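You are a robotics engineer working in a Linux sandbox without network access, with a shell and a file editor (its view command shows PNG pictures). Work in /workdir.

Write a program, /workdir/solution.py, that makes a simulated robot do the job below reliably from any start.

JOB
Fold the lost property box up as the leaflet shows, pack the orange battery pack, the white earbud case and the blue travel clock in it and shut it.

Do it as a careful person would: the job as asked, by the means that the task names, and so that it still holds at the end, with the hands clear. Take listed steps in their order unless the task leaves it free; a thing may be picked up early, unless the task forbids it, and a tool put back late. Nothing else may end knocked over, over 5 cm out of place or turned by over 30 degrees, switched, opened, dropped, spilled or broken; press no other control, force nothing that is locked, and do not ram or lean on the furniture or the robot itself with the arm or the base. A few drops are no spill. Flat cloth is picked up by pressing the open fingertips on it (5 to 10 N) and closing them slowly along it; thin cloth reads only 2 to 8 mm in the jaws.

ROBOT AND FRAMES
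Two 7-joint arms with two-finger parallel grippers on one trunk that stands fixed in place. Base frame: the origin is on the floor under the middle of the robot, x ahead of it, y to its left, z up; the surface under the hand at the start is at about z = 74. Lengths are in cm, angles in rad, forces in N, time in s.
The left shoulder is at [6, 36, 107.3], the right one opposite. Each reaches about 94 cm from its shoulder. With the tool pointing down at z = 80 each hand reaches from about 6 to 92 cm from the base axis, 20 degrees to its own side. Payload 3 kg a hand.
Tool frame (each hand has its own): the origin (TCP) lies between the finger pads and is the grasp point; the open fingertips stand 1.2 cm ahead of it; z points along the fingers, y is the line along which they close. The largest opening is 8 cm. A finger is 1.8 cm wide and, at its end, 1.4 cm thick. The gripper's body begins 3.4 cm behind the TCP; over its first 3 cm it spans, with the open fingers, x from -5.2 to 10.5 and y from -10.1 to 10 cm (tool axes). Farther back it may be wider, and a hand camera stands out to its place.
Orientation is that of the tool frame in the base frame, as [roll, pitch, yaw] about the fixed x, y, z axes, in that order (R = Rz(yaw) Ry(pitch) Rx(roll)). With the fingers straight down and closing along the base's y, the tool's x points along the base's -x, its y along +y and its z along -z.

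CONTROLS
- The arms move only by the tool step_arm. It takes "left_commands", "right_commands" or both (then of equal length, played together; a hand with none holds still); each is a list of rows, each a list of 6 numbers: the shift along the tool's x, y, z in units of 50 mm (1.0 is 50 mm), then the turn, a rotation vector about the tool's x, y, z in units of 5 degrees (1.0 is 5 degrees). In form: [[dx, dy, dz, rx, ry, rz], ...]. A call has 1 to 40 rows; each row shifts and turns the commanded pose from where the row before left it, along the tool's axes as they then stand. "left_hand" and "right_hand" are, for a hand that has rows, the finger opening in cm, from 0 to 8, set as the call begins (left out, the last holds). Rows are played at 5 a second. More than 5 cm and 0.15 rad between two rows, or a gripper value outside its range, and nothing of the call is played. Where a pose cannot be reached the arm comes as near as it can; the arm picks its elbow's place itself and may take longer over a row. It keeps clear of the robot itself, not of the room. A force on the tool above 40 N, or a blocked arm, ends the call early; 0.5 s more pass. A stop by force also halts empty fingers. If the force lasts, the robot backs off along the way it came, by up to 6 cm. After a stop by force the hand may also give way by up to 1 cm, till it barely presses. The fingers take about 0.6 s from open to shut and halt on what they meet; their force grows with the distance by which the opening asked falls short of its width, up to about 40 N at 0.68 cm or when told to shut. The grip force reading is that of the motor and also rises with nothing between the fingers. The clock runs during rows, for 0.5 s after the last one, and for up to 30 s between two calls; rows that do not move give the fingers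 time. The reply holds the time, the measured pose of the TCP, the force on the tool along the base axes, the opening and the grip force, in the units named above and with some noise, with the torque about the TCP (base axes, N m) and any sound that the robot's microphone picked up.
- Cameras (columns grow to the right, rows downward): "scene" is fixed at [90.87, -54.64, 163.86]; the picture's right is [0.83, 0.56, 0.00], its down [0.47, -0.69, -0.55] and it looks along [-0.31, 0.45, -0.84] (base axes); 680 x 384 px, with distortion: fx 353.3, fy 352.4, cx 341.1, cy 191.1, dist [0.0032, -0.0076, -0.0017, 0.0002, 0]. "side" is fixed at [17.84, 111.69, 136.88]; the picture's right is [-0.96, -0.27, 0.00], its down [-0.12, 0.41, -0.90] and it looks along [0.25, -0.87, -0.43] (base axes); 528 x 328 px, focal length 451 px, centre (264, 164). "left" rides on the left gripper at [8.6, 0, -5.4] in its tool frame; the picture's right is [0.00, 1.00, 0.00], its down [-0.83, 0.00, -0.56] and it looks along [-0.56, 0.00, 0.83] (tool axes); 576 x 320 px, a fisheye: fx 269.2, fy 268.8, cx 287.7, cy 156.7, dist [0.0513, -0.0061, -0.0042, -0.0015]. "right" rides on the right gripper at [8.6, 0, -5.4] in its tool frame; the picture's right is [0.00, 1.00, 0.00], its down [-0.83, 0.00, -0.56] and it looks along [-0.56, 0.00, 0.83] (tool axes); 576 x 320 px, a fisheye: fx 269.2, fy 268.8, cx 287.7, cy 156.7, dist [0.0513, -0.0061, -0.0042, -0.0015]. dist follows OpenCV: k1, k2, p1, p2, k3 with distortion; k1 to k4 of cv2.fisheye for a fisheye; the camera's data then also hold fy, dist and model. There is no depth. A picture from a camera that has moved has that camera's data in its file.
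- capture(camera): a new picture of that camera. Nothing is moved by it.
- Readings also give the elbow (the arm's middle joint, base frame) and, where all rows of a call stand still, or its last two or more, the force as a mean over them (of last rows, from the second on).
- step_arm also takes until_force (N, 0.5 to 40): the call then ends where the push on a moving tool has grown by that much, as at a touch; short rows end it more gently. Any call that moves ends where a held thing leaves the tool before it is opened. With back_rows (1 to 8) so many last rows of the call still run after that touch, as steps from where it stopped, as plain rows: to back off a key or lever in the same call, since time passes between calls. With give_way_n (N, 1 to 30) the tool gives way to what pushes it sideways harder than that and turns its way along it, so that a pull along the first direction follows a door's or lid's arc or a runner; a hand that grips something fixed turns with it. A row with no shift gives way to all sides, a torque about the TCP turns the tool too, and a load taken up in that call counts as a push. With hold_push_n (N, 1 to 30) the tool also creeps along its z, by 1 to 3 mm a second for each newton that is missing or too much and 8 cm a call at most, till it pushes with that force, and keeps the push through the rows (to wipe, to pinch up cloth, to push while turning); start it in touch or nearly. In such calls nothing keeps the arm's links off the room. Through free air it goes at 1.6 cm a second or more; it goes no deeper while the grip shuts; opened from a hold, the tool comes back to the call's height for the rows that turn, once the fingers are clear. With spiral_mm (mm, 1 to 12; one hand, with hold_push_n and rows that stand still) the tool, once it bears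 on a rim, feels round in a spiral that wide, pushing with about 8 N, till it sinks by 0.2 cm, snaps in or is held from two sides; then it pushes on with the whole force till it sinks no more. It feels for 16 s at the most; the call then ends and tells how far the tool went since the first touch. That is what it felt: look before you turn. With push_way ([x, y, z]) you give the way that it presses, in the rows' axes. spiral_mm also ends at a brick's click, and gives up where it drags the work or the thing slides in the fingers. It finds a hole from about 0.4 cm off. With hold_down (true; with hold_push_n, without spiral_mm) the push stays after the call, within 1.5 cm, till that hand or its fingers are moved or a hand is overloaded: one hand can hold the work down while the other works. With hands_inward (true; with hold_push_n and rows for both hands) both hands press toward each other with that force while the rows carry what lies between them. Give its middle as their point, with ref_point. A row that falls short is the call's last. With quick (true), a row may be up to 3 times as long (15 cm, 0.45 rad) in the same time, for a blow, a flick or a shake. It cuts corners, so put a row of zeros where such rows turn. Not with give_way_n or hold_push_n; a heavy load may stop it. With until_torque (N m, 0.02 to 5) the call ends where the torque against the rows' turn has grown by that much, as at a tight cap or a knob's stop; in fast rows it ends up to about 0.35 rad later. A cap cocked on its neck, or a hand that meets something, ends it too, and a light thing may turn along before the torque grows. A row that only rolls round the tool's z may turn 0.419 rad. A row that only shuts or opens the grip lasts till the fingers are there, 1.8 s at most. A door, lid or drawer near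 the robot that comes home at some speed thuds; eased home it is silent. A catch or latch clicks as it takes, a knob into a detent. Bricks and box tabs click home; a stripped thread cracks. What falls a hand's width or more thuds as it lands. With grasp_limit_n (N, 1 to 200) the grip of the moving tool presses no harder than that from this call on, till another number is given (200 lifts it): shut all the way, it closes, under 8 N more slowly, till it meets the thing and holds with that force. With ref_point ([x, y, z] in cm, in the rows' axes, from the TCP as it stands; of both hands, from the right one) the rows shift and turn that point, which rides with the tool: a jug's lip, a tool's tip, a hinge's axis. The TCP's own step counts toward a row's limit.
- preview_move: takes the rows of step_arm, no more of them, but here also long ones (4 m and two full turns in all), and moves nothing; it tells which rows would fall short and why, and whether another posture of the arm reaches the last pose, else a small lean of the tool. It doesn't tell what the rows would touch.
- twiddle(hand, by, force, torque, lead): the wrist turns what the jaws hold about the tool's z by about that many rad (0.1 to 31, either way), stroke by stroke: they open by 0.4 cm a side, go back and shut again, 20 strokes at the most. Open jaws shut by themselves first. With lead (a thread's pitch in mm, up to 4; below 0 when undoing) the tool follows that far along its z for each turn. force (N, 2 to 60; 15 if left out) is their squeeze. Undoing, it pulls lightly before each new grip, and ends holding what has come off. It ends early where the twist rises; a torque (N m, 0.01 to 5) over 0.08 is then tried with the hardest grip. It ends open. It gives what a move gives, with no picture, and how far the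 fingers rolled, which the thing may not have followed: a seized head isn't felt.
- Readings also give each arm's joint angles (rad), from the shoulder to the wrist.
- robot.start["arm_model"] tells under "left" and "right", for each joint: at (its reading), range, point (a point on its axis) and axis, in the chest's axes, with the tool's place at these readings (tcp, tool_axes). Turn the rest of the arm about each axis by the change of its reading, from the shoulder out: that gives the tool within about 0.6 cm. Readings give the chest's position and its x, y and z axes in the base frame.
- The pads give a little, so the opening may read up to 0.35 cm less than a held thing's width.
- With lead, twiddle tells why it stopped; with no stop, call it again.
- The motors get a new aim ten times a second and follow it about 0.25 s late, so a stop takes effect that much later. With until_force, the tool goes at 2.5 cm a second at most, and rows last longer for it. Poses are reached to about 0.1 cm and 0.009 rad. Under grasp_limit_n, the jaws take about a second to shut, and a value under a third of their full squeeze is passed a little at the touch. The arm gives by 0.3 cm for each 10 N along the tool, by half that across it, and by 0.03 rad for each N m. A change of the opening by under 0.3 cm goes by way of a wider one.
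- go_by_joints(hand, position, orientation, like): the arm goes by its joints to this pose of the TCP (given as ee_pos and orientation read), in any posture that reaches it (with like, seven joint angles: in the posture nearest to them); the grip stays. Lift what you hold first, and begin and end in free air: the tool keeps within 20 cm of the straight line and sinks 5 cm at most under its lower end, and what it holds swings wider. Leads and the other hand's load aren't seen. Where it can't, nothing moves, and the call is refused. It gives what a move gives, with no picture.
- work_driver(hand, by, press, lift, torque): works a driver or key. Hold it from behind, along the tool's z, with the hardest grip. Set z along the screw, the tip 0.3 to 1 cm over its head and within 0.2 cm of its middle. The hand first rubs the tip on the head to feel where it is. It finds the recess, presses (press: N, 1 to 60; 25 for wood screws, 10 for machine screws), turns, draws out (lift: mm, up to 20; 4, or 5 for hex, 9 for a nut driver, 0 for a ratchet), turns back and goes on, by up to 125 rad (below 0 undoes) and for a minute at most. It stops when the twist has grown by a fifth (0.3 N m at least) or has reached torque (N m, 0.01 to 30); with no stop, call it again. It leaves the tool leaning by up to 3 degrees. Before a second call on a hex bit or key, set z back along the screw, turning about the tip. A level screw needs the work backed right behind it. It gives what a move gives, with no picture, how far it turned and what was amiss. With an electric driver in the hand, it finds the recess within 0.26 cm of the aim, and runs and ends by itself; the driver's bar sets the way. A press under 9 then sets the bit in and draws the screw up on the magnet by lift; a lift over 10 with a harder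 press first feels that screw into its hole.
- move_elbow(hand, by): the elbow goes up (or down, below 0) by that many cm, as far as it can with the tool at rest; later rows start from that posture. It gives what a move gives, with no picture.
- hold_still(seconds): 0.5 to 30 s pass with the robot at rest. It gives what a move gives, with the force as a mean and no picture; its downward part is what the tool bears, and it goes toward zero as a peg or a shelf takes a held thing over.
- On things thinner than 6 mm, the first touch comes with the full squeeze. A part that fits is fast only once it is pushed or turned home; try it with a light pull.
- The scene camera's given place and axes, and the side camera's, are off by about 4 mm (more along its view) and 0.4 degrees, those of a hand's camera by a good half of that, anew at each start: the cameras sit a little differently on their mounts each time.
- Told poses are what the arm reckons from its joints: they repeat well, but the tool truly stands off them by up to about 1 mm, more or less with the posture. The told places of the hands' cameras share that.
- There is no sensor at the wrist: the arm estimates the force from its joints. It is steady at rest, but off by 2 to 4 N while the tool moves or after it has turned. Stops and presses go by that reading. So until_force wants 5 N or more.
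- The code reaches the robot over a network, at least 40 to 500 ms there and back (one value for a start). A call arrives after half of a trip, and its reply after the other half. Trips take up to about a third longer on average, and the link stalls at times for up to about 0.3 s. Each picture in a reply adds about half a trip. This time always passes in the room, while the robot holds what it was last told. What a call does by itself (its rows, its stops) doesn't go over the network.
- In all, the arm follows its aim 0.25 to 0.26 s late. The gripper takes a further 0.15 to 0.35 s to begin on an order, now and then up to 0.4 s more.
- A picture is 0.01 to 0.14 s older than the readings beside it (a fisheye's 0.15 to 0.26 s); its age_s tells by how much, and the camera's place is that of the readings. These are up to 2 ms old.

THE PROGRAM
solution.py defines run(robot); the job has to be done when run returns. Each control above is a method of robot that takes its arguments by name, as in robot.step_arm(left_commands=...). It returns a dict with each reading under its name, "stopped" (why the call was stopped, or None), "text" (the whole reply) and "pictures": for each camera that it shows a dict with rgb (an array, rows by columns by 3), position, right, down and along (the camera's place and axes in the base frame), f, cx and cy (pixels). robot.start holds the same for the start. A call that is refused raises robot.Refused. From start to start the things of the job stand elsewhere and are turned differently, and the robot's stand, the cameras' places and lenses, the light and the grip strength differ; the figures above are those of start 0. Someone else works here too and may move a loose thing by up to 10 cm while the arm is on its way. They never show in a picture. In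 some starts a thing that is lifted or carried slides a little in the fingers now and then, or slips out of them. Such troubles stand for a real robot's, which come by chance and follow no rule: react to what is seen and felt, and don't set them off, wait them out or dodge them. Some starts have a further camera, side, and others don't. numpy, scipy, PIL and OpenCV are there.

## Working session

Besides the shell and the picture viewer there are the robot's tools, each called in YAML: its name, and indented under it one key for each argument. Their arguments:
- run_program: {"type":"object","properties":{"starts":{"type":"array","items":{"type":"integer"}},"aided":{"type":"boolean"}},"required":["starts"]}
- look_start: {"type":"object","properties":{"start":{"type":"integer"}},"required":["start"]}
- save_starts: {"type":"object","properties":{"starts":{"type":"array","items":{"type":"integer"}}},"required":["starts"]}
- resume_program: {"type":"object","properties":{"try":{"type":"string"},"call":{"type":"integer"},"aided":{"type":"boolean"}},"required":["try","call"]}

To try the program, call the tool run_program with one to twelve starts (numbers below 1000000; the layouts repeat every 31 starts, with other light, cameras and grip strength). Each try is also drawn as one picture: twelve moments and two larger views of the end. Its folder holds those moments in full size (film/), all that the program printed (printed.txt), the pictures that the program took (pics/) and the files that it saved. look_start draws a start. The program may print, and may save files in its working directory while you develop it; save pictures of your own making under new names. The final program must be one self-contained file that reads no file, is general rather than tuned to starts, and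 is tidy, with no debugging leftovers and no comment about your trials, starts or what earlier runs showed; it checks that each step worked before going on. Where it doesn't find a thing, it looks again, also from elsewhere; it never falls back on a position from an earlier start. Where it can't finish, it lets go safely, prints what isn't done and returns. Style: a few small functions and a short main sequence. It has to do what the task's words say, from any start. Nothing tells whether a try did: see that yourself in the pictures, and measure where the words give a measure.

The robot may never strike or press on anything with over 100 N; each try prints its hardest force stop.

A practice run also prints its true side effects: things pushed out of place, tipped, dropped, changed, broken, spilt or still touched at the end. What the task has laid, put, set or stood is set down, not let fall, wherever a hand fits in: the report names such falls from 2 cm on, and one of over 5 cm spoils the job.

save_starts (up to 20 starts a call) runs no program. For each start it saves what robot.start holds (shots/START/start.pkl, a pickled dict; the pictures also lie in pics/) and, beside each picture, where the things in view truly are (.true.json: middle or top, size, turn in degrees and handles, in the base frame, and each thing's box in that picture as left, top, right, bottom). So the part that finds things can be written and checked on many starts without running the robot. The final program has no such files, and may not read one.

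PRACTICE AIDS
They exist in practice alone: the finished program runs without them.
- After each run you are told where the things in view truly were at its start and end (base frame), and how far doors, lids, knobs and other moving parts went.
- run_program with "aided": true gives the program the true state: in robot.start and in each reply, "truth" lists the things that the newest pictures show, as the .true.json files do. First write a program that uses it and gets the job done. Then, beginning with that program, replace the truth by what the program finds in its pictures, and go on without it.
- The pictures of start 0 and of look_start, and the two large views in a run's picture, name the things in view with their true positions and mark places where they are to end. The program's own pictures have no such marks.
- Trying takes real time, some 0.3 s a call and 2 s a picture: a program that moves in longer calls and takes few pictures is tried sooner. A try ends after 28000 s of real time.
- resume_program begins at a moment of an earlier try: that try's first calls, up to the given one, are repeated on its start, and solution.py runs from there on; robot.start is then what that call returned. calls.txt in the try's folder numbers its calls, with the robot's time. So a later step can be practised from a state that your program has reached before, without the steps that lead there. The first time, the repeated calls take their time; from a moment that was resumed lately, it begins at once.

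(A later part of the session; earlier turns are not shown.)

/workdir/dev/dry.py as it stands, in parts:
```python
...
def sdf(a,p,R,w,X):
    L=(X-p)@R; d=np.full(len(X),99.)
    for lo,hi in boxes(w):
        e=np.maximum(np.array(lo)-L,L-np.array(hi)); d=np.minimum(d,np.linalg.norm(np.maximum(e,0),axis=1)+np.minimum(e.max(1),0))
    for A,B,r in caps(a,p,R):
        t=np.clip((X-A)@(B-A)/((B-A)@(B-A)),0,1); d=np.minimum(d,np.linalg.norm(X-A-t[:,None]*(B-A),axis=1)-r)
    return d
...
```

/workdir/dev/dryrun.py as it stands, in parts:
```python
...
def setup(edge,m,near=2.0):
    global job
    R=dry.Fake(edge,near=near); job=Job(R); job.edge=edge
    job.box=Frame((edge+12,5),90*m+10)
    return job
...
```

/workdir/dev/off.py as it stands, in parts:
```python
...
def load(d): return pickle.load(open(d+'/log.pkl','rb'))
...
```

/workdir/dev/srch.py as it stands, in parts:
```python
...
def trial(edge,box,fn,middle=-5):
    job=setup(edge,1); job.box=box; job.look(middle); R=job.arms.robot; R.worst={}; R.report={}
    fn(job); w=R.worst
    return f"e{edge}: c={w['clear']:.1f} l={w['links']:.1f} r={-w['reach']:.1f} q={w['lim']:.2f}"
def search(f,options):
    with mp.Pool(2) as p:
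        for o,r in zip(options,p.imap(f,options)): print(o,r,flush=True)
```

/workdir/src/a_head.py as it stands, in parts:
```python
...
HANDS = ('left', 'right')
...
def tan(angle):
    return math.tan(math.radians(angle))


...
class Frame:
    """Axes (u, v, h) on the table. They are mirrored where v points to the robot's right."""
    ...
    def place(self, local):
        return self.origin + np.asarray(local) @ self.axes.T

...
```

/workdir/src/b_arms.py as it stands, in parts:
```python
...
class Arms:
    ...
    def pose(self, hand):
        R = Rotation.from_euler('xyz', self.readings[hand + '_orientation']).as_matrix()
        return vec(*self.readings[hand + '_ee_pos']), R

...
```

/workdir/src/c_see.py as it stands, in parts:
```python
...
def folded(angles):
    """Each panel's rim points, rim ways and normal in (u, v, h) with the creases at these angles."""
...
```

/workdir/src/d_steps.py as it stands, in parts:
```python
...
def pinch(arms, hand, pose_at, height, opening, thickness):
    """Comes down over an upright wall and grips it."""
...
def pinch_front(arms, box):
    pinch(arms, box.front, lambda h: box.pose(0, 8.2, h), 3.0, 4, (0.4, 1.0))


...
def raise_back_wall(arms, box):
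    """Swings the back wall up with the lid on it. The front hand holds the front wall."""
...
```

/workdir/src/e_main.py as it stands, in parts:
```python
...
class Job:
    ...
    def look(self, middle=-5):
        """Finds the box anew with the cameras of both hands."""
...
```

run_program:
  starts: [1,12,18]
  aided: true

```text
start 1: the program ran to its end; ended at 682 s after 323 calls; force stops 0; side effects: none; picture: runs/036_start1/film.png
truly, at the start (base frame, cm): lost property box middle [68.5, 1.4, 74.1], turned 172.0 degrees; orange battery pack middle [60.3, -35.3, 75.1], turned 73.0 degrees; lost property box inside top [68.5, 1.2, 74.2], turned 172.0 degrees; white earbud case middle [75.0, -40.8, 75.1], turned 143.0 degrees; blue travel clock middle [61.1, 40.8, 74.9], turned 138.0 degrees; lost property box lid flap middle [64.0, -30.4, 74.1], turned to -0.0 degrees (shut 90.0, open 0.0); lost property box lid middle [65.5, -20.2, 74.1], turned to -0.0 degrees (shut 90.0, open 0.0); lost property box right front ear middle [58.0, 14.1, 74.1], turned to 0.0 degrees (shut 90.0, open 0.0); lost property box wall top middle [70.5, 15.1, 74.1], turned to -0.0 degrees (shut 90.0, open 0.0); lost property box right lid wing middle [54.2, -19.0, 74.1], turned to 0.0 degrees (shut 90.0, open 0.0); lost property box front wall middle [70.1, 12.3, 74.1], turned to -0.0 degrees (shut 90.0, open 0.0); lost property box inner wall middle [70.9, 17.9, 74.1], turned to -0.0 degrees (shut 90.0, open 0.0); lost property box left lid wing middle [76.6, -22.1, 74.1], turned to 0.0 degrees (shut 90.0, open 0.0); lost property box right side middle [56.4, 3.1, 74.1], turned to 0.0 degrees (shut 90.0, open 0.0); lost property box back wall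 middle [67.0, -9.6, 74.1], turned to -0.0 degrees (shut 90.0, open 0.0); lost property box left front ear middle [82.2, 10.7, 74.1], turned to -0.0 degrees (shut 90.0, open 0.0)
truly, at the end (base frame, cm): lost property box middle [51.9, 27.7, 74.1], turned -146.0 degrees; orange battery pack middle [60.1, -48.3, 75.0], turned -1.0 degrees; lost property box inside top [51.9, 27.6, 74.2], turned -146.0 degrees; white earbud case middle [83.8, -33.6, 75.1], turned 180.0 degrees; blue travel clock middle [61.1, 40.8, 74.9], turned 138.0 degrees; lost property box lid flap middle [67.7, 3.9, 86.4], turned to -7.5 degrees (shut 90.0, open 0.0); lost property box lid middle [62.9, 11.1, 80.8], turned to 10.2 degrees (shut 90.0, open 0.0); lost property box left lid wing middle [72.5, 17.1, 81.1], turned to 1.0 degrees (shut 90.0, open 0.0); lost property box right lid wing middle [53.6, 4.6, 81.0], turned to 0.1 degrees (shut 90.0, open 0.0); lost property box wall top middle [47.3, 34.5, 79.3], turned to 90.2 degrees (shut 90.0, open 0.0); lost property box inner wall middle [47.4, 34.3, 76.7], turned to 89.0 degrees (shut 90.0, open 0.0); lost property box front wall middle [47.2, 34.7, 76.7], turned to 89.5 degrees (shut 90.0, open 0.0); lost property box left front ear middle [52.8, 38.2, 76.6], turned to 89.6 degrees (shut 90.0, open 0.0); lost property box left side middle [59.8, 33.0, 76.7], turned to 90.6 degrees (shut 90.0, open 0.0); lost property box right front ear middle [41.7, 30.8, 76.7], turned to 89.6 degrees (shut 90.0, open 0.0); lost property box right side middle [43.9, 22.4, 76.7], turned to 90.1 degrees (shut 90.0, open 0.0)
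truly, parts that move: lost property box lid flap turns from 90 (shut) to 0 (open) degrees: -0 at the start, -27.1 to 2.8 on the way, -7.5 at the end; lost property box lid turns from 90 (shut) to 0 (open) degrees: -0 at the start, -1 to 32.4 on the way, 10.2 at the end; lost property box right front ear turns from 90 (shut) to 0 (open) degrees: 0 at the start, -28.2 to 141.2 on the way, 89.6 at the end; lost property box wall top turns from 90 (shut) to 0 (open) degrees: -0 at the start, -0 to 99.7 on the way, 90.2 at the end; lost property box right lid wing turns from 90 (shut) to 0 (open) degrees: 0 at the start, 0 to 0.1 on the way, 0.1 at the end; lost property box front wall turns from 90 (shut) to 0 (open) degrees: -0 at the start, -0 to 90.6 on the way, 89.5 at the end; lost property box inner wall turns from 90 (shut) to 0 (open) degrees: -0 at the start, -0 to 100.7 on the way, 89 at the end; lost property box left lid wing turns from 90 (shut) to 0 (open) degrees: 0 at the start, 0 to 4.7 on the way, 1 at the end
4.4],87 err=[-0.01  0.16],-0.3 FS=90 FBE=-18 FFE=-21
[157] fold_ears box=[60.2 -4.3],87 err=[0.09 0.05],-0.5 FS=85 FBE=93
[174] fold_ears box=[60.3 -4.3],87 err=[0.05 0.08],-0.4 NS=85 NBE=94
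[191] fold_ears box=[60.4 -4.4],87 err=[0.02 0.14],-0.4 NFE=82
[208] fold_ears box=[60.5 -4.3],87 err=[0.   0.09],-0.7 FFE=82
  !![235] fold_front/act/roll_inner_wall: stopped in row 5 (left hand): the held thing left the tool; the commanded pose is now the measured one
  !![239] fold_front/act/press_tabs_home: heard: click, click
[250] fold_front box=[61.  -4.4],86 err=[0.39 0.16],-0.6 FW=90 WT=91 IW=88 NS=90 NBE=92 NFE=90 FS=91 FFE=90
[263] fold_back/slide_box box=[60.  15.5],90 err=[-0.01  0.03],-0.2
  !![272] fold_back/act/raise_back_wall: the left forearm leant on something, up to 14 N
fold the back wall and the flap: the right hand fell short by 1.1 cm
  !![273] fold_back/back_off: the left forearm leant on something, up to 14 N
while backing off: the right hand fell short by 1.0 cm
[284] fold_back box=[51.8 27.7],123 err=[0.15 0.03],0.0 BW=24 lid=10 flap=-8
   flap: seen 44.0 true -7.5
  !![288] fold_back/act/raise_back_wall/scoop: right hand out of reach, approached as far as the arm can: row 19 (row 19: the arm is stretched; short by 0.8 cm and 0.07 rad)
fold the back wall and the flap: the right hand fell short by 9.9 cm
  !![293] fold_back/back_off: right hand out of reach, approached as far as the arm can: row 3 (row 3: the arm is stretched; short by 1.1 cm and 0.0 rad)
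while backing off: the right hand fell short by 3.1 cm
[301] fold_back box=[51.8 27.7],123 err=[0.08 0.  ],0.3
   flap: seen 0.0 true -7.5
  !![305] fold_back/act/raise_back_wall/scoop: right hand out of reach, approached as far as the arm can: row 11 (row 11: the arm is stretched; short by 0.6 cm and 0.07 rad)
fold the back wall and the flap: the right hand fell short by 13.4 cm
  !![310] fold_back/back_off: right hand out of reach, approached as far as the arm can: row 2 (row 2: the arm is stretched; short by 0.9 cm and 0.0 rad)
while backing off: the right hand fell short by 4.2 cm
[317] fold_back box=[51.9 27.7],124 err=[-0.   -0.04],-0.3
   flap: seen 0.0 true -7.5
Stopped: could not fold the back wall and the flap. Not done: the back wall and the flap, the wings, packing, shutting the lid.
  !![322] back_off: right hand out of reach, approached as far as the arm can: row 1 (row 1: the arm is stretched; short by 1.0 cm and 0.0 rad)
while backing off: the right hand fell short by 5.0 cm

start 12: the program ran to its end; ended at 652 s after 321 calls; force stops 0; side effects: none; picture: runs/036_start12/film.png
truly, at the start (base frame, cm): lost property box middle [60.2, 5.1, 74.1], turned 10.0 degrees; orange battery pack middle [58.3, -29.6, 75.0], turned -75.0 degrees; lost property box inside top [60.2, 5.2, 74.2], turned 10.0 degrees; white earbud case middle [80.3, -44.8, 75.1], turned -130.0 degrees; blue travel clock middle [66.7, 45.9, 74.9], turned -138.0 degrees; lost property box inner wall middle [63.0, -11.4, 74.1], turned to -0.0 degrees (shut 90.0, open 0.0); lost property box left front ear middle [50.1, -8.0, 74.1], turned to -0.0 degrees (shut 90.0, open 0.0); lost property box wall top middle [62.5, -8.7, 74.1], turned to -0.0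 degrees (shut 90.0, open 0.0); lost property box front wall middle [62.0, -5.9, 74.1], turned to -0.0 degrees (shut 90.0, open 0.0); lost property box lid middle [56.5, 26.5, 74.1], turned to 0.0 degrees (shut 90.0, open 0.0); lost property box right lid wing middle [67.6, 28.8, 74.1], turned to 0.0 degrees (shut 90.0, open 0.0); lost property box lid flap middle [54.8, 36.7, 74.1], turned to 0.0 degrees (shut 90.0, open 0.0); lost property box back wall middle [58.3, 16.0, 74.1], turned to -0.0 degrees (shut 90.0, open 0.0); lost property box left lid wing middle [45.3, 25.0, 74.1], turned to 0.0 degrees (shut 90.0, open 0.0); lost property box right back ear middle [70.3, 17.9, 74.1], turned to 0.0 degrees (shut 90.0, open 0.0); lost property box left side middle [48.1, 3.0, 74.1], turned to 0.0 degrees (shut 90.0, open 0.0)
truly, at the end (base frame, cm): lost property box middle [49.2, -29.9, 74.1], turned -9.0 degrees; orange battery pack middle [58.3, -42.0, 75.0], turned -1.0 degrees; lost property box inside top [49.2, -29.8, 74.2], turned -9.0 degrees; white earbud case middle [80.3, -44.8, 75.1], turned -130.0 degrees; blue travel clock middle [66.7, 45.9, 74.9], turned -138.0 degrees; lost property box lid flap middle [53.6, -2.4, 87.5], turned to -8.8 degrees (shut 90.0, open 0.0); lost property box right back ear middle [57.2, -22.9, 76.7], turned to 90.4 degrees (shut 90.0, open 0.0); lost property box lid middle [52.3, -10.7, 81.5], turned to 8.3 degrees (shut 90.0, open 0.0); lost property box right side middle [58.7, -31.4, 76.7], turned to 90.0 degrees (shut 90.0, open 0.0); lost property box wall top middle [47.9, -38.0, 79.3], turned to 83.3 degrees (shut 90.0, open 0.0); lost property box right lid wing middle [63.5, -12.2, 81.8], turned to 1.0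 degrees (shut 90.0, open 0.0); lost property box back wall middle [50.9, -19.3, 75.4], turned to 29.0 degrees (shut 90.0, open 0.0); lost property box left back ear middle [43.7, -20.7, 76.7], turned to 90.2 degrees (shut 90.0, open 0.0); lost property box right front ear middle [54.5, -39.1, 76.7], turned to 89.6 degrees (shut 90.0, open 0.0); lost property box inner wall middle [47.9, -37.7, 76.8], turned to 95.9 degrees (shut 90.0, open 0.0); lost property box front wall middle [47.9, -38.3, 76.7], turned to 89.5 degrees (shut 90.0, open 0.0)
truly, parts that move: lost property box inner wall turns from 90 (shut) to 0 (open) degrees: -0 at the start, -0 to 105.1 on the way, 95.9 at the end; lost property box left front ear turns from 90 (shut) to 0 (open) degrees: -0 at the start, -35.8 to 141.4 on the way, 89.6 at the end; lost property box wall top turns from 90 (shut) to 0 (open) degrees: -0 at the start, -0 to 100.2 on the way, 83.3 at the end; lost property box front wall turns from 90 (shut) to 0 (open) degrees: -0 at the start, -0 to 90.6 on the way, 89.5 at the end; lost property box lid turns from 90 (shut) to 0 (open) degrees: 0 at the start, -1.4 to 26 on the way, 8.3 at the end; lost property box right lid wing turns from 90 (shut) to 0 (open) degrees: 0 at the start, 0 to 4.6 on the way, 1 at the end; lost property box lid flap turns from 90 (shut) to 0 (open) degrees: 0 at the start, -28.1 to 2.5 on the way, -8.8 at the end; lost property box back wall turns from 90 (shut) to 0 (open) degrees: -0 at the start, -1.5 to 87.6 on the way, 29 at the end
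box=[55.5  3.2],-85 err=[0.06 0.07],1.0 FS=90 FBE=-20 FFE=-25
[143] fold_ears box=[55.6  3.2],-84 err=[0.07 0.1 ],0.2 FS=85 FBE=92
   far back ear: seen 88.0 true 91.8
[160] fold_ears box=[55.6  3.3],-84 err=[0.12 0.08],0.8 NS=85 NBE=91
   near back ear: seen 88.0 true 91.4
[177] fold_ears box=[55.7  3.5],-83 err=[0.14 0.14],0.6 NFE=82
[194] fold_ears box=[55.9  3.4],-82 err=[0.12 0.11],0.2 FFE=82
   far front ear: seen 86.0 true 82.2
  !![224] fold_front/act/aside: stopped in row 5 (right hand): the held thing left the tool; the commanded pose is now the measured one
roll the front wall over: stopped in row 5 (right hand): the held thing left the tool; the commanded pose is now the measured one
[237] fold_front box=[56.2  3.3],-81 err=[0.38 0.03],0.5 FW=90 WT=83 IW=96 NS=90 NFE=90 FS=90 FFE=90
[250] fold_back/slide_box box=[ 54.7 -17.1],-90 err=[ 0.16 -0.02],0.6
  !![259] fold_back/act/raise_back_wall: the right forearm leant on something, up to 14 N
  !![260] fold_back/act/raise_back_wall: the right forearm leant on something, up to 14 N
  !![261] fold_back/act/raise_back_wall: the right forearm leant on something, up to 16 N
fold the back wall and the flap: the left hand fell short by 0.9 cm
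[273] fold_back box=[ 54.7 -17. ],-90 err=[ 0.21 -0.07],0.2 BW=30 lid=9 flap=-11
   flap: seen 54.0 true -11.3
  !![282] fold_back/act/raise_back_wall: the right forearm leant on something, up to 15 N
fold the back wall and the flap: the left hand fell short by 1.0 cm
  !![283] fold_back/back_off: the right forearm leant on something, up to 14 N
while backing off: the left hand fell short by 1.1 cm
  !![284] fold_back/back_off: the right forearm leant on something, up to 12 N
while backing off: the left hand fell short by 2.0 cm
[294] fold_back box=[ 52.3 -21.6],-89 err=[ 0.32 -0.01],0.6 BW=83
   flap: seen 86.0 true -9.6
  !![303] fold_back/act/raise_back_wall: the right forearm leant on something, up to 22 N
fold the back wall and the flap: the left hand fell short by 1.4 cm
  !![304] fold_back/back_off: the right forearm leant on something, up to 20 N
while backing off: the left hand fell short by 1.5 cm
  !![305] fold_back/back_off: the right forearm leant on something, up to 14 N
while backing off: the left hand fell short by 2.6 cm
[315] fold_back box=[ 49.2 -29.9],-99 err=[ 0.12 -0.04],-1.5 BW=29 flap=-9
   flap: seen 50.0 true -8.8
Stopped: could not fold the back wall and the flap. Not done: the back wall and the flap, the wings, packing, shutting the lid.

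start 18: the program ran to its end; ended at 534 s after 264 calls; force stops 0; side effects: none; picture: runs/036_start18/film.png
truly, at the start (base frame, cm): lost property box middle [70.9, 0.7, 74.1], turned -169.0 degrees; orange battery pack middle [64.1, -36.9, 75.0], turned 108.0 degrees; lost property box inside top [70.9, 0.6, 74.2], turned -169.0 degrees; white earbud case middle [83.7, -44.3, 75.1], turned 118.0 degrees; blue travel clock middle [69.9, 36.9, 74.9], turned -164.0 degrees; lost property box wall top middle [68.1, 14.3, 74.1], turned to -0.0 degrees (shut 90.0, open 0.0); lost property box front wall middle [68.7, 11.6, 74.1], turned to -0.0 degrees (shut 90.0, open 0.0); lost property box inner wall middle [67.5, 17.1, 74.1], turned to -0.0 degrees (shut 90.0, open 0.0); lost property box right lid wing middle [64.2, -23.2, 74.1], turned to 0.0 degrees (shut 90.0, open 0.0); lost property box right front ear middle [56.7, 9.2, 74.1], turned to -0.0 degrees (shut 90.0, open 0.0); lost property box left front ear middle [80.6, 14.1, 74.1], turned to -0.0 degrees (shut 90.0, open 0.0); lost property box lid flap middle [77.2, -30.7, 74.1], turned to 0.0 degrees (shut 90.0, open 0.0); lost property box right side middle [58.9, -1.7, 74.1], turned to 0.0 degrees (shut 90.0, open 0.0); lost property box lid middle [75.2, -20.6, 74.1], turned to 0.0 degrees (shut 90.0, open 0.0); lost property box left side middle [82.8, 3.1, 74.1], turned to 0.0 degrees (shut 90.0, open 0.0); lost property box right back ear middle [61.1, -12.5, 74.1], turned to 0.0 degrees (shut 90.0, open 0.0)
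truly, at the end (base frame, cm): lost property box middle [66.0, -6.2, 74.1], turned 177.0 degrees; orange battery pack middle [63.9, -49.9, 75.0], turned 180.0 degrees; lost property box inside top [66.0, -6.3, 74.2], turned 177.0 degrees; white earbud case middle [83.7, -44.3, 75.1], turned 118.0 degrees; blue travel clock middle [69.9, 36.9, 74.9], turned -164.0 degrees; lost property box right front ear middle [59.5, 2.8, 76.9], turned to 81.9 degrees (shut 90.0, open 0.0); lost property box left front ear middle [77.4, 4.2, 76.6], turned to -21.1 degrees (shut 90.0, open 0.0); lost property box front wall middle [66.5, 4.9, 74.1], turned to 0.0 degrees (shut 90.0, open 0.0); lost property box wall top middle [66.7, 7.7, 74.1], turned to 0.2 degrees (shut 90.0, open 0.0); lost property box lid middle [64.9, -27.9, 74.1], turned to 0.0 degrees (shut 90.0, open 0.0); lost property box inner wall middle [66.8, 10.5, 74.1], turned to 0.0 degrees (shut 90.0, open 0.0); lost property box left side middle [75.8, -6.7, 76.7], turned to 85.1 degrees (shut 90.0, open 0.0); lost property box left back ear middle [72.6, -14.6, 76.9], turned to 91.7 degrees (shut 90.0, open 0.0); lost property box left lid wing middle [76.2, -28.8, 74.1], turned to 1.2 degrees (shut 90.0, open 0.0); lost property box lid flap middle [64.4, -38.2, 74.1], turned to 0.1 degrees (shut 90.0, open 0.0); lost property box back wall middle [65.4, -17.2, 74.1], turned to -0.0 degrees (shut 90.0, open 0.0)
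truly, parts that move: lost property box wall top turns from 90 (shut) to 0 (open) degrees: -0 at the start, -0 to 0.2 on the way, 0.2 at the end; lost property box front wall turns from 90 (shut) to 0 (open) degrees: -0 at the start, -0 to 0.3 on the way, 0 at the end; lost property box inner wall turns from 90 (shut) to 0 (open) degrees: -0 at the start, -0 to -0 on the way, 0 at the end; lost property box right lid wing turns from 90 (shut) to 0 (open) degrees: 0 at the start, 0 to 0.1 on the way, 0.1 at the end; lost property box right front ear turns from 90 (shut) to 0 (open) degrees: -0 at the start, -38.9 to 141.2 on the way, 81.9 at the end; lost property box left front ear turns from 90 (shut) to 0 (open) degrees: -0 at the start, -42.6 to -0 on the way, -21.1 at the end; lost property box lid flap turns from 90 (shut) to 0 (open) degrees: 0 at the start, 0 to 0.1 on the way, 0.1 at the end; lost property box right side turns from 90 (shut) to 0 (open) degrees: 0 at the start, 0 to 152.8 on the way, 85.1 at the end
edge 55.25 box [71.08  0.85] 102 {'orang': array([ 64.35, -37.1 ]), 'white': array([ 84.33, -45.08]), 'blue ': array([69.96, 36.92])}
[17] orang at [ 64.19 -36.92],108 err=[ 0.09 -0.02],0
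[32] bring_blank box=[70.9  0.7],101 err=[0.19 0.21],0.6
[42] bring_blank box=[66.2 -6.1],96 err=[0.17 0.18],-0.4
[52] bring_blank box=[65.8 -6.3],93 err=[0.19 0.17],0.6
[62] bring_blank box=[65.6 -6.3],93 err=[0.21 0.12],-0.2
[72] bring_blank box=[65.5 -6.4],92 err=[0.21 0.17],0.1
[82] bring_blank box=[65.3 -6.3],91 err=[0.25 0.19],0.5
[106] bring_blank box=[65.3 -6.3],91 err=[0.04 0.03],0.1
[122] fold_sides box=[65.5 -6.1],90 err=[0.05 0.04],0.1 FS=11
[139] fold_sides box=[65.8 -6. ],89 err=[-0.01  0.04],0.0 NS=89 NBE=-18 NFE=-13
[156] fold_sides box=[65.7 -6.1],88 err=[-0.01  0.04],-0.1 FS=89 FBE=-16 FFE=-21
[173] fold_ears box=[65.8 -6.2],88 err=[-0.03  0.06],0.1 FS=85 FBE=92
[190] fold_ears box=[65.8 -6.2],88 err=[-0.01  0.03],0.1 NS=85 NBE=93
[207] fold_ears box=[65.8 -6.3],88 err=[0.05 0.06],-0.3 NFE=82
  !![212] fold_ears/fold_ear: left hand out of reach, approached as far as the arm can: row 4 (row 4: the arm is stretched; short by 0.8 cm and 0.0 rad)
fold the far front ear in: the left hand fell short by 1.0 cm
[224] fold_ears box=[65.9 -6.2],88 err=[-0.05 -0.  ],-0.6
   far front ear: seen 0.0 true -21.1
  !![229] fold_ears/fold_ear: left hand out of reach, approached as far as the arm can: row 3 (row 3: the arm is stretched; short by 0.8 cm and 0.0 rad)
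fold the far front ear in: the left hand fell short by 1.7 cm
[241] fold_ears box=[65.9 -6.2],87 err=[0.03 0.02],0.1
   far front ear: seen 0.0 true -21.1
  !![246] fold_ears/fold_ear: left hand out of reach, approached as far as the arm can: row 2 (row 2: the arm is stretched; short by 1.2 cm and 0.0 rad)
fold the far front ear in: the left hand fell short by 3.6 cm
[258] fold_ears box=[66.  -6.2],87 err=[-0.08  0.06],0.0
   far front ear: seen 0.0 true -21.1
Stopped: could not fold the far front ear in. Not done: the ears, the front wall, the back wall and the flap, the wings, packing, shutting the lid.
```

```bash
cd /workdir; python3 dev/lg.py 036_start1 264 276; python3 dev/lg.py 036_start12 252 264; python3 dev/lg.py 036_start18 206 214; python3 - <<'E'
exec(open('/workdir/dev/off.py').read())
for d,ns in (('runs/036_start18',(209,210,211,212,213,229,246)),('runs/036_start1',(270,271,272)),('runs/036_start12',(258,259,260,261))):
    L,S=load(d)
    for n,tag,name,a,r in L:
        if n in ns: print(n,tag[-12:],*[(h[0],np.array(r[h+'_joint angles']),np.array(r[h+'_ee_pos']),np.array(r[h+'_elbow'])) for h in HANDS])
E
```

```text
264 pinch l[-0.06  8.32  9.  ] F[ 0  1 -1] w=4.0 FW=90 WT=90 IW=89 BW=-0 lid=-0 flap=0 NS=90 NW=0 NBE=92 NFE=90 FS=91 FW=1 FBE=92 FFE=90 B=[60.  15.5],90 
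265 pinch l[0.03 8.21 3.  ] F[0 0 1] w=4.0  
266 pinch l[0.03 8.2  3.01] F[-1  0  1] w=0.62  
267 scoop r[  5.88 -38.14   2.13] F[ 5 -2 -2] w=0.0  
268 scoop l[-0.83  8.24  5.84] F[ 0  1 -1] w=0.62  
269 scoop r[  6.52 -34.11   2.3 ] F[ 3 -3 -3] w=0.0  
270 scoop l[0.11 8.21 3.01] F[-2  2  2] w=0.62 lid=5 B=[59.9 15.5],90 
271 raise_back_wal r[ 6.16 -6.87 22.76] F[ 3 -1 -5] w=0.0 BW=74 lid=28 flap=3 B=[60.  15.5],90 
272 raise_back_wal r[ 5.91 -4.93 22.22] F[  6 -18  -1] w=0.0 BW=78 lid=32 flap=-27 B=[60.5 16.1],94 
273 back_off l[1.67 7.51 3.15] F[0 0 0] w=2.46 lid=28 flap=-10 B=[59.6 16.8],101 
274 back_off l[ 3.82 -2.86  7.99] F[ 0  0 -2] w=2.46 BW=59 lid=21 flap=-8 B=[55.3 24.8],114 
275 back_off l[ 4.   -2.94 13.78] F[ 0  0 -2] w=2.46  
276 back_off r[  3.73 -20.76  21.95] F[ 4 -3 -3] w=2.5 BW=48 lid=18 B=[51.7 27.8],123 
252 pinch r[0.28 8.14 3.  ] F[0 1 0] w=4.0 FW=90 WT=83 IW=96 BW=-0 lid=0 flap=0 NS=90 NW=0 NBE=91 NFE=90 FS=90 FW=1 FBE=91 FFE=90 B=[ 54.7 -17.1],-90 
253 pinch r[0.39 8.24 3.  ] F[ 0  2 -1] w=0.63  
254 scoop l[  6.45 -38.09   2.23] F[0 0 2] w=0.0  
255 scoop r[-0.64  8.27  5.88] F[ 0  1 -1] w=0.63 IW=98 B=[ 54. -17.],-89 
256 scoop l[  7.06 -34.05   2.18] F[ 1 -2  2] w=0.0  
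257 scoop r[0.29 8.26 3.02] F[-1  1 -1] w=0.63 lid=5 B=[ 54.6 -17. ],-89 
258 raise_back_wal l[ 5.94 -6.87 22.74] F[2 1 1] w=0.0 BW=77 lid=24 flap=2 B=[ 54.7 -17. ],-90 
259 raise_back_wal l[ 5.88 -4.84 22.17] F[  4 -15   6] w=0.0 BW=84 lid=25 flap=-28 B=[ 55.  -17.6],-94 
260 raise_back_wal l[ 5.83 -4.8  22.12] F[  7 -13   5] w=0.0 r[0.25 8.14 3.06] F[-6  4  6] w=0.66  
261 raise_back_wal l[  5.57 -36.57   9.5 ] F[1 1 2] w=0.0 flap=-11 B=[ 54.7 -17. ],-90 
262 back_off l[  5.5  -36.68   9.46] F[1 0 2] w=2.5  
263 back_off l[  5.54 -39.38  13.63] F[0 1 2] w=2.5 BW=30 B=[ 54.7 -17. ],-90 
264 back_off l[  5.59 -39.48  14.01] F[ 0 -1  2] w=2.5  
206 look l[ 0.49 12.19 22.34] F[0 1 0] w=7.97 r[  0.58 -21.76  22.31] F[-1  2  0] w=7.97 FW=0 WT=0 IW=0 BW=-0 lid=0 flap=0 NS=85 NW=0 NBE=93 NFE=82 FS=85 FW=1 FBE=92 FFE=-21 B=[65.8 -6.3],88 
208 fold_ear l[14.89 10.11 10.07] F[-1  2  1] w=0.0  
209 pinch r[10.44 -5.88  9.03] F[-1  1  0] w=4.48  
210 pinch r[ 9.9  -5.76  3.24] F[-1  3  1] w=4.48  
211 pinch r[ 9.81 -5.86  3.26] F[-1  2  1] w=0.16  
212 fold_ear l[14.52 10.15  3.93] F[-1  2  1] w=0.0  
213 back_off l[14.52 10.16  3.91] F[-1  1  1] w=2.51  
214 back_off l[14.55 11.03  8.77] F[-1  2  1] w=2.51  
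209 h_side/pinch ('l', array([ 0.25,  1.3 ,  0.35,  0.59, -0.19,  1.22, -0.85]), array([81.  ,  3.5 , 85.21]), array([ 36.8 ,  25.09, 108.39])) ('r', array([-0.27,  1.02,  0.7 ,  1.39, -0.25,  0.88, -1.21]), array([ 76.1 , -12.99,  84.14]), array([ 36.51, -38.8 , 118.51]))
210 h_side/pinch ('l', array([ 0.25,  1.29,  0.35,  0.59, -0.19,  1.22, -0.85]), array([81.01,  3.52, 85.25]), array([ 36.8 ,  25.09, 108.39])) ('r', array([-0.24,  1.1 ,  0.66,  1.38, -0.27,  0.8 , -1.22]), array([ 75.57, -12.85,  78.35]), array([ 37.51, -38.5 , 115.71]))
211 h_side/pinch ('l', array([ 0.25,  1.3 ,  0.35,  0.59, -0.19,  1.22, -0.85]), array([81.02,  3.51, 85.25]), array([ 36.8 ,  25.09, 108.39])) ('r', array([-0.24,  1.1 ,  0.66,  1.38, -0.27,  0.8 , -1.22]), array([ 75.58, -12.85,  78.37]), array([ 37.51, -38.5 , 115.71]))
212 ars/fold_ear ('l', array([ 0.29,  1.45,  0.34,  0.45, -0.18,  1.2 , -0.88]), array([80.77,  3.64, 79.11]), array([ 36.22,  24.31, 103.19])) ('r', array([-0.24,  1.1 ,  0.66,  1.38, -0.27,  0.8 , -1.22]), array([ 75.58, -12.84,  78.37]), array([ 37.51, -38.5 , 115.71]))
213 ars/back_off ('l', array([ 0.29,  1.45,  0.34,  0.45, -0.18,  1.2 , -0.88]), array([80.77,  3.65, 79.09]), array([ 36.22,  24.31, 103.19])) ('r', array([-0.24,  1.1 ,  0.66,  1.38, -0.27,  0.8 , -1.22]), array([ 75.57, -12.85,  78.37]), array([ 37.51, -38.5 , 115.71]))
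229 ars/fold_ear ('l', array([ 0.3 ,  1.43,  0.26,  0.47, -0.1 ,  1.2 , -0.89]), array([80.88,  3.6 , 79.83]), array([ 36.3,  24.3, 103.9])) ('r', array([-0.24,  1.1 ,  0.66,  1.38, -0.26,  0.81, -1.21]), array([ 75.6 , -12.9 ,  78.32]), array([ 37.52, -38.4 , 115.7 ]))
246 ars/fold_ear ('l', array([ 0.32,  1.4 ,  0.2 ,  0.48, -0.03,  1.22, -0.91]), array([81.  ,  3.54, 81.74]), array([ 36.39,  24.29, 104.89])) ('r', array([-0.25,  1.11,  0.67,  1.39, -0.28,  0.79, -1.2 ]), array([ 75.58, -12.89,  78.26]), array([ 37.5 , -38.69, 115.59]))
270 k_wall/scoop ('l', array([ 0.57,  0.56, -0.32,  2.17,  0.39,  0.46, -0.05]), array([60.01, 23.71, 78.21]), array([ 27.09,  25.4 , 129.9 ])) ('r', array([-0.25,  0.76,  0.47,  1.95,  0.38,  0.46, -1.81]), array([ 65.86, -19.08,  77.32]), array([ 33.2, -39. , 125.1]))
271 se_back_wall ('l', array([ 0.57,  0.56, -0.32,  2.17,  0.39,  0.45, -0.05]), array([60.  , 23.75, 78.21]), array([ 27.09,  25.4 , 129.9 ])) ('r', array([-0.01,  0.67,  0.68,  1.68,  0.46,  0.58, -1.44]), array([66.16,  7.82, 97.64]), array([ 30.81, -31.19, 128.  ]))
272 se_back_wall ('l', array([ 0.58,  0.56, -0.33,  2.19,  0.39,  0.44, -0.03]), array([59.87, 24.29, 78.34]), array([ 26.91,  25.49, 130.  ])) ('r', array([ 0.06,  0.73,  0.65,  1.6 ,  0.43,  0.56, -1.39]), array([66.72, 10.78, 97.1 ]), array([ 31.72, -29.41, 126.41]))
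258 se_back_wall ('l', array([ 0.  ,  0.56,  0.71,  1.86,  0.58,  0.48, -1.49]), array([60.63, -9.32, 97.62]), array([ 28.11,  30.59, 130.7 ])) ('r', array([ 0.52,  0.45, -0.25,  2.37,  0.32,  0.34, -0.01]), array([ 54.97, -25.25,  78.21]), array([ 25.29, -27.4 , 132.2 ]))
259 se_back_wall ('l', array([ 0.08,  0.62,  0.67,  1.78,  0.54,  0.45, -1.43]), array([ 61.18, -12.37,  97.05]), array([ 29.21,  28.89, 129.09])) ('r', array([ 0.52,  0.45, -0.26,  2.38,  0.32,  0.33,  0.01]), array([ 54.75, -25.75,  78.27]), array([ 25.2 , -27.48, 132.31]))
260 se_back_wall ('l', array([ 0.08,  0.63,  0.67,  1.78,  0.54,  0.45, -1.43]), array([ 61.23, -12.4 ,  97.  ]), array([ 29.29,  28.91, 129.1 ])) ('r', array([ 0.52,  0.45, -0.26,  2.38,  0.32,  0.33,  0.01]), array([ 54.76, -25.73,  78.26]), array([ 25.19, -27.39, 132.29]))
261 se_back_wall ('l', array([-0.43,  0.51,  0.62,  2.2 ,  0.63,  0.53, -2.  ]), array([60.27, 20.24, 84.5 ]), array([ 27.28,  40.4 , 131.69])) ('r', array([ 0.51,  0.46, -0.25,  2.37,  0.32,  0.34, -0.01]), array([ 54.99, -25.25,  78.21]), array([ 25.4, -27.4, 132.2]))
```

View /workdir/runs/036_start12/film.png

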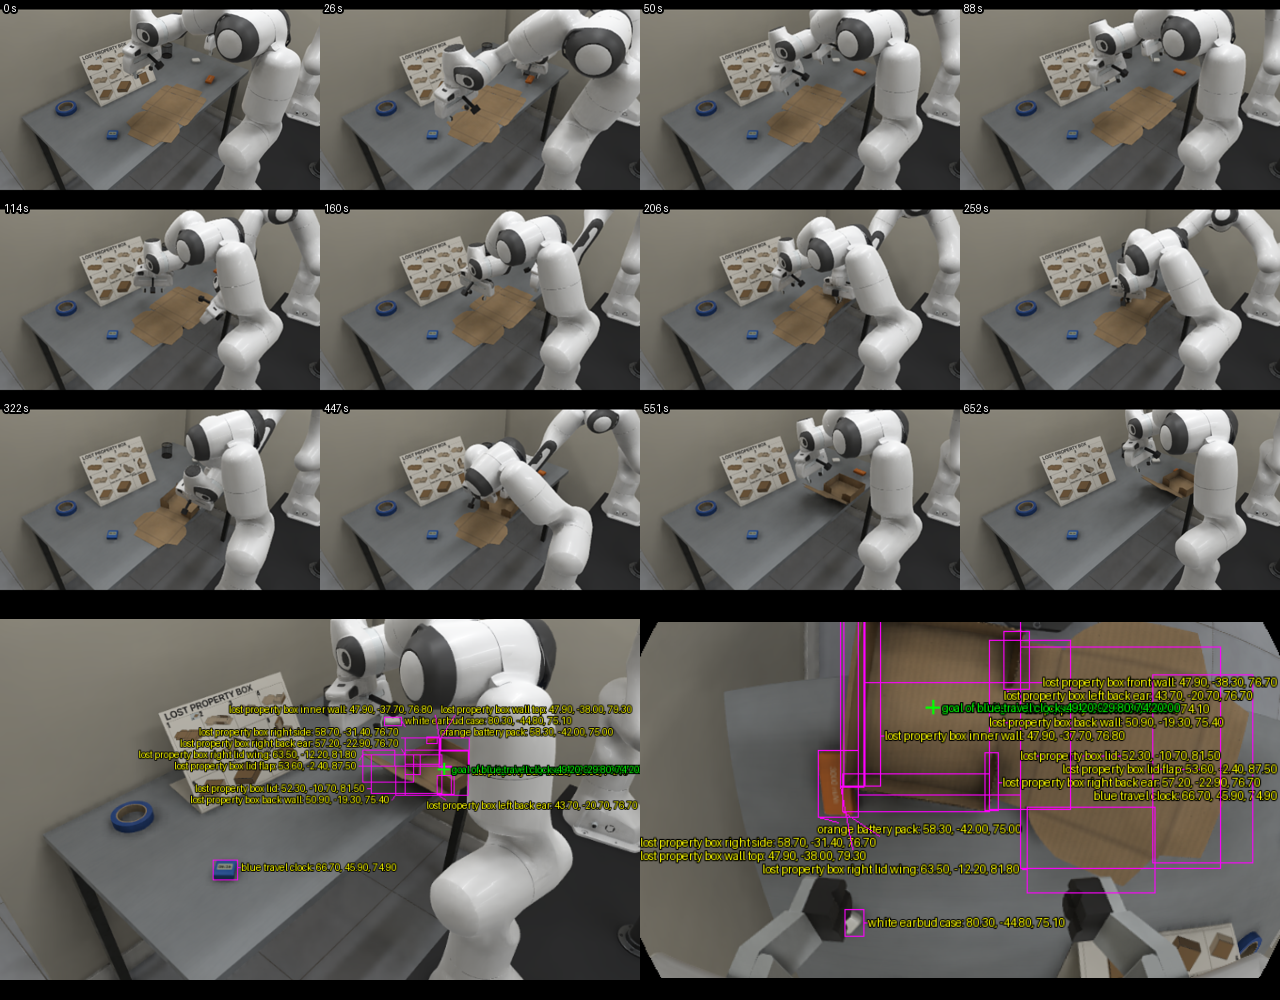

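```bash
cd /workdir; cat dev/srch.py; cat > tmp/t6.py <<'E'
import sys; sys.argv=['x']; __name__='m'
exec(open('/workdir/dev/dryrun.py').read())
def clear(job,hand,bw,lid):
    R=job.arms.robot; sh=folded({'back wall':bw,'lid':lid}); X_=job.box.place(np.vstack([sh[n][0] for n in ('lid','flap','near wing','far wing')]))
    return dry.sdf(R.arm[hand],*R.p[hand],R.w[hand],X_).min()
for edge in (35,45,50,55):
    for mode in ('front','far5','far5_30','near'):
        job=setup(edge,1); job.box=box=Frame((edge+10,20-.3*(edge-35)),90); a=job.arms; job.look()
        if mode=='front': pinch_front(a,box)
        elif mode=='far5': pinch(a,box.front,lambda h:box.pose(9.6,4.5,h,90,0,22),3.2,4.5,(0,1))
        elif mode=='far5_30': pinch(a,box.front,lambda h:box.pose(9.6,4.0,h,90,0,30),3.4,4.5,(0,1))
        else: pinch(a,box.front,lambda h:box.pose(-9.6,4.5,h,90,0,22),3.2,4.5,(0,1))
        c=[round(clear(job,box.front,*x),1) for x in ((74,28),(84,25),(90,25),(90,32))]
        a.robot.report={}; raise_back_wall(a,box)
        print(edge,mode,c,[v[1] for v in a.robot.report.values()])
E
python3 tmp/t6.py
```

```text
import itertools, multiprocessing as mp
exec(open('/workdir/dev/dryrun.py').read().split("if __name__")[0])
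def trial(edge,box,fn,middle=-5):
    job=setup(edge,1); job.box=box; job.look(middle); R=job.arms.robot; R.worst={}; R.report={}
    fn(job); w=R.worst
    return f"e{edge}: c={w['clear']:.1f} l={w['links']:.1f} r={-w['reach']:.1f} q={w['lim']:.2f}"
def search(f,options):
    with mp.Pool(2) as p:
        for o,r in zip(options,p.imap(f,options)): print(o,r,flush=True)
35 front [np.float64(3.1), np.float64(0.1), np.float64(-1.6), np.float64(-1.6)] []
35 far5 [np.float64(2.9), np.float64(0.2), np.float64(-0.7), np.float64(-0.4)] ['clear=0.04 0/40 @raise_back_wall:799']
35 far5_30 [np.float64(5.9), np.float64(3.1), np.float64(1.5), np.float64(1.0)] []
35 near [np.float64(3.2), np.float64(0.4), np.float64(-0.7), np.float64(-0.2)] []
45 front [np.float64(3.3), np.float64(0.3), np.float64(-1.4), np.float64(-1.5)] []
45 far5 [np.float64(4.2), np.float64(1.2), np.float64(-0.5), np.float64(-0.4)] ['clear=1.61 0/40 @raise_back_wall:799']
45 far5_30 [np.float64(6.2), np.float64(3.2), np.float64(1.4), np.float64(1.0)] []
45 near [np.float64(3.1), np.float64(0.6), np.float64(-0.1), np.float64(0.9)] []
50 front [np.float64(3.4), np.float64(0.4), np.float64(-1.3), np.float64(-1.5)] []
50 far5 [np.float64(5.1), np.float64(1.9), np.float64(-0.0), np.float64(-0.4)] []
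50 far5_30 [np.float64(6.9), np.float64(3.8), np.float64(1.8), np.float64(1.0)] []
50 near [np.float64(4.7), np.float64(2.5), np.float64(1.9), np.float64(2.5)] ["lim=0.08 ('left', 7, 'q6=-0.50')/8 @raise_back_wall:795/scoop:754"]
55 front [np.float64(3.5), np.float64(0.5), np.float64(-1.3), np.float64(-1.4)] []
55 far5 [np.float64(5.8), np.float64(2.6), np.float64(0.5), np.float64(-0.3)] []
55 far5_30 [np.float64(7.6), np.float64(4.4), np.float64(2.3), np.float64(1.1)] []
55 near [np.float64(7.1), np.float64(5.1), np.float64(4.3), np.float64(4.4)] []
```

```bash
cd /workdir; cat > tmp/t6.py <<'E'
exec(open('/workdir/dev/srch.py').read())
def clear(job,hand,bw,lid):
    R=job.arms.robot; sh=folded({'back wall':bw,'lid':lid}); X_=job.box.place(np.vstack([sh[n][0] for n in ('lid','flap','near wing','far wing')]))
    return dry.sdf(R.arm[hand],*R.p[hand],R.w[hand],X_).min()
def f(o):
    out=[]
    for edge in (35,45,55):
        c=[]
        def fn(job):
            a,box=job.arms,job.box
            pinch(a,box.front,lambda h:box.pose(o[0]+(h-3)*tan(o[1]),8.2,h,180,o[1]),3.0,4,(0,1))
            c.extend(round(float(clear(job,box.front,*x)),1) for x in ((76,26),(90,25)))
            raise_back_wall(a,box)
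        out.append(trial(edge,Frame((edge+10,20-.3*(edge-35)),90),fn)+str(c))
    return ' | '.join(out)
search(f,[(u,lu) for u in (0,-3,3) for lu in (-25,-15,15,25)])
E
python3 tmp/t6.py
```

```text
(0, -25) e35: c=8.4 l=9.6 r=15.8 q=0.00[5.7, 2.2] | e45: c=8.4 l=14.1 r=7.6 q=0.00[5.7, 2.2] | e55: c=8.4 l=13.5 r=0.3 q=0.00[5.7, 2.2]
(0, -15) e35: c=6.4 l=14.8 r=0.0 q=0.04[5.8, 2.9] | e45: c=6.4 l=14.0 r=0.0 q=0.04[5.8, 2.9] | e55: c=6.4 l=13.4 r=0.0 q=0.24[5.8, 2.8]
(0, 15) e35: c=0.7 l=8.1 r=0.0 q=0.24[1.6, -2.2] | e45: c=1.1 l=8.6 r=0.0 q=0.57[2.0, -2.0] | e55: c=1.4 l=9.0 r=0.0 q=0.83[2.4, -1.8]
(0, 25) e35: c=0.5 l=5.9 r=0.0 q=0.35[1.4, -2.0] | e45: c=0.9 l=6.4 r=0.0 q=0.70[1.9, -1.8] | e55: c=1.3 l=6.8 r=0.0 q=0.83[2.3, -1.6]
(-3, -25) e35: c=9.3 l=9.9 r=15.3 q=0.00[5.4, 1.6] | e45: c=9.3 l=14.2 r=9.9 q=0.00[5.4, 1.6] | e55: c=9.3 l=13.5 r=2.3 q=0.00[5.4, 1.6]
(-3, -15) e35: c=8.8 l=14.8 r=0.0 q=0.07[5.4, 1.5] | e45: c=8.8 l=14.0 r=1.3 q=0.00[5.4, 1.5] | e55: c=8.8 l=13.4 r=0.0 q=0.18[5.4, 1.5]
(-3, 15) e35: c=1.2 l=9.6 r=0.0 q=0.17[1.6, -2.2] | e45: c=1.7 l=10.4 r=0.0 q=0.49[2.1, -2.0] | e55: c=2.1 l=10.8 r=0.0 q=0.83[2.4, -1.8]
(-3, 25) e35: c=0.5 l=7.2 r=0.0 q=0.27[1.4, -2.0] | e45: c=0.9 l=7.7 r=0.0 q=0.60[1.9, -1.8] | e55: c=1.3 l=8.1 r=0.0 q=0.83[2.3, -1.6]
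(3, -25) e35: c=6.2 l=14.9 r=0.2 q=0.00[6.0, 3.1] | e45: c=6.2 l=14.1 r=5.3 q=0.00[6.0, 3.1] | e55: c=6.2 l=13.4 r=0.0 q=0.06[6.0, 3.1]
(3, -15) e35: c=4.8 l=13.6 r=3.9 q=0.00[5.8, 2.9] | e45: c=4.8 l=14.0 r=0.0 q=0.11[5.8, 2.3] | e55: c=4.8 l=13.3 r=0.0 q=0.31[5.5, 1.5]
(3, 15) e35: c=0.6 l=6.6 r=0.0 q=0.32[1.5, -2.2] | e45: c=1.0 l=7.1 r=0.0 q=0.66[2.0, -2.0] | e55: c=1.4 l=7.4 r=0.0 q=0.83[2.3, -1.8]
(3, 25) e35: c=-0.3 l=5.2 r=0.0 q=0.44[1.4, -2.0] | e45: c=-0.1 l=5.5 r=0.0 q=0.79[1.8, -1.8] | e55: c=0.2 l=5.9 r=0.0 q=0.69[2.3, -1.6]
```

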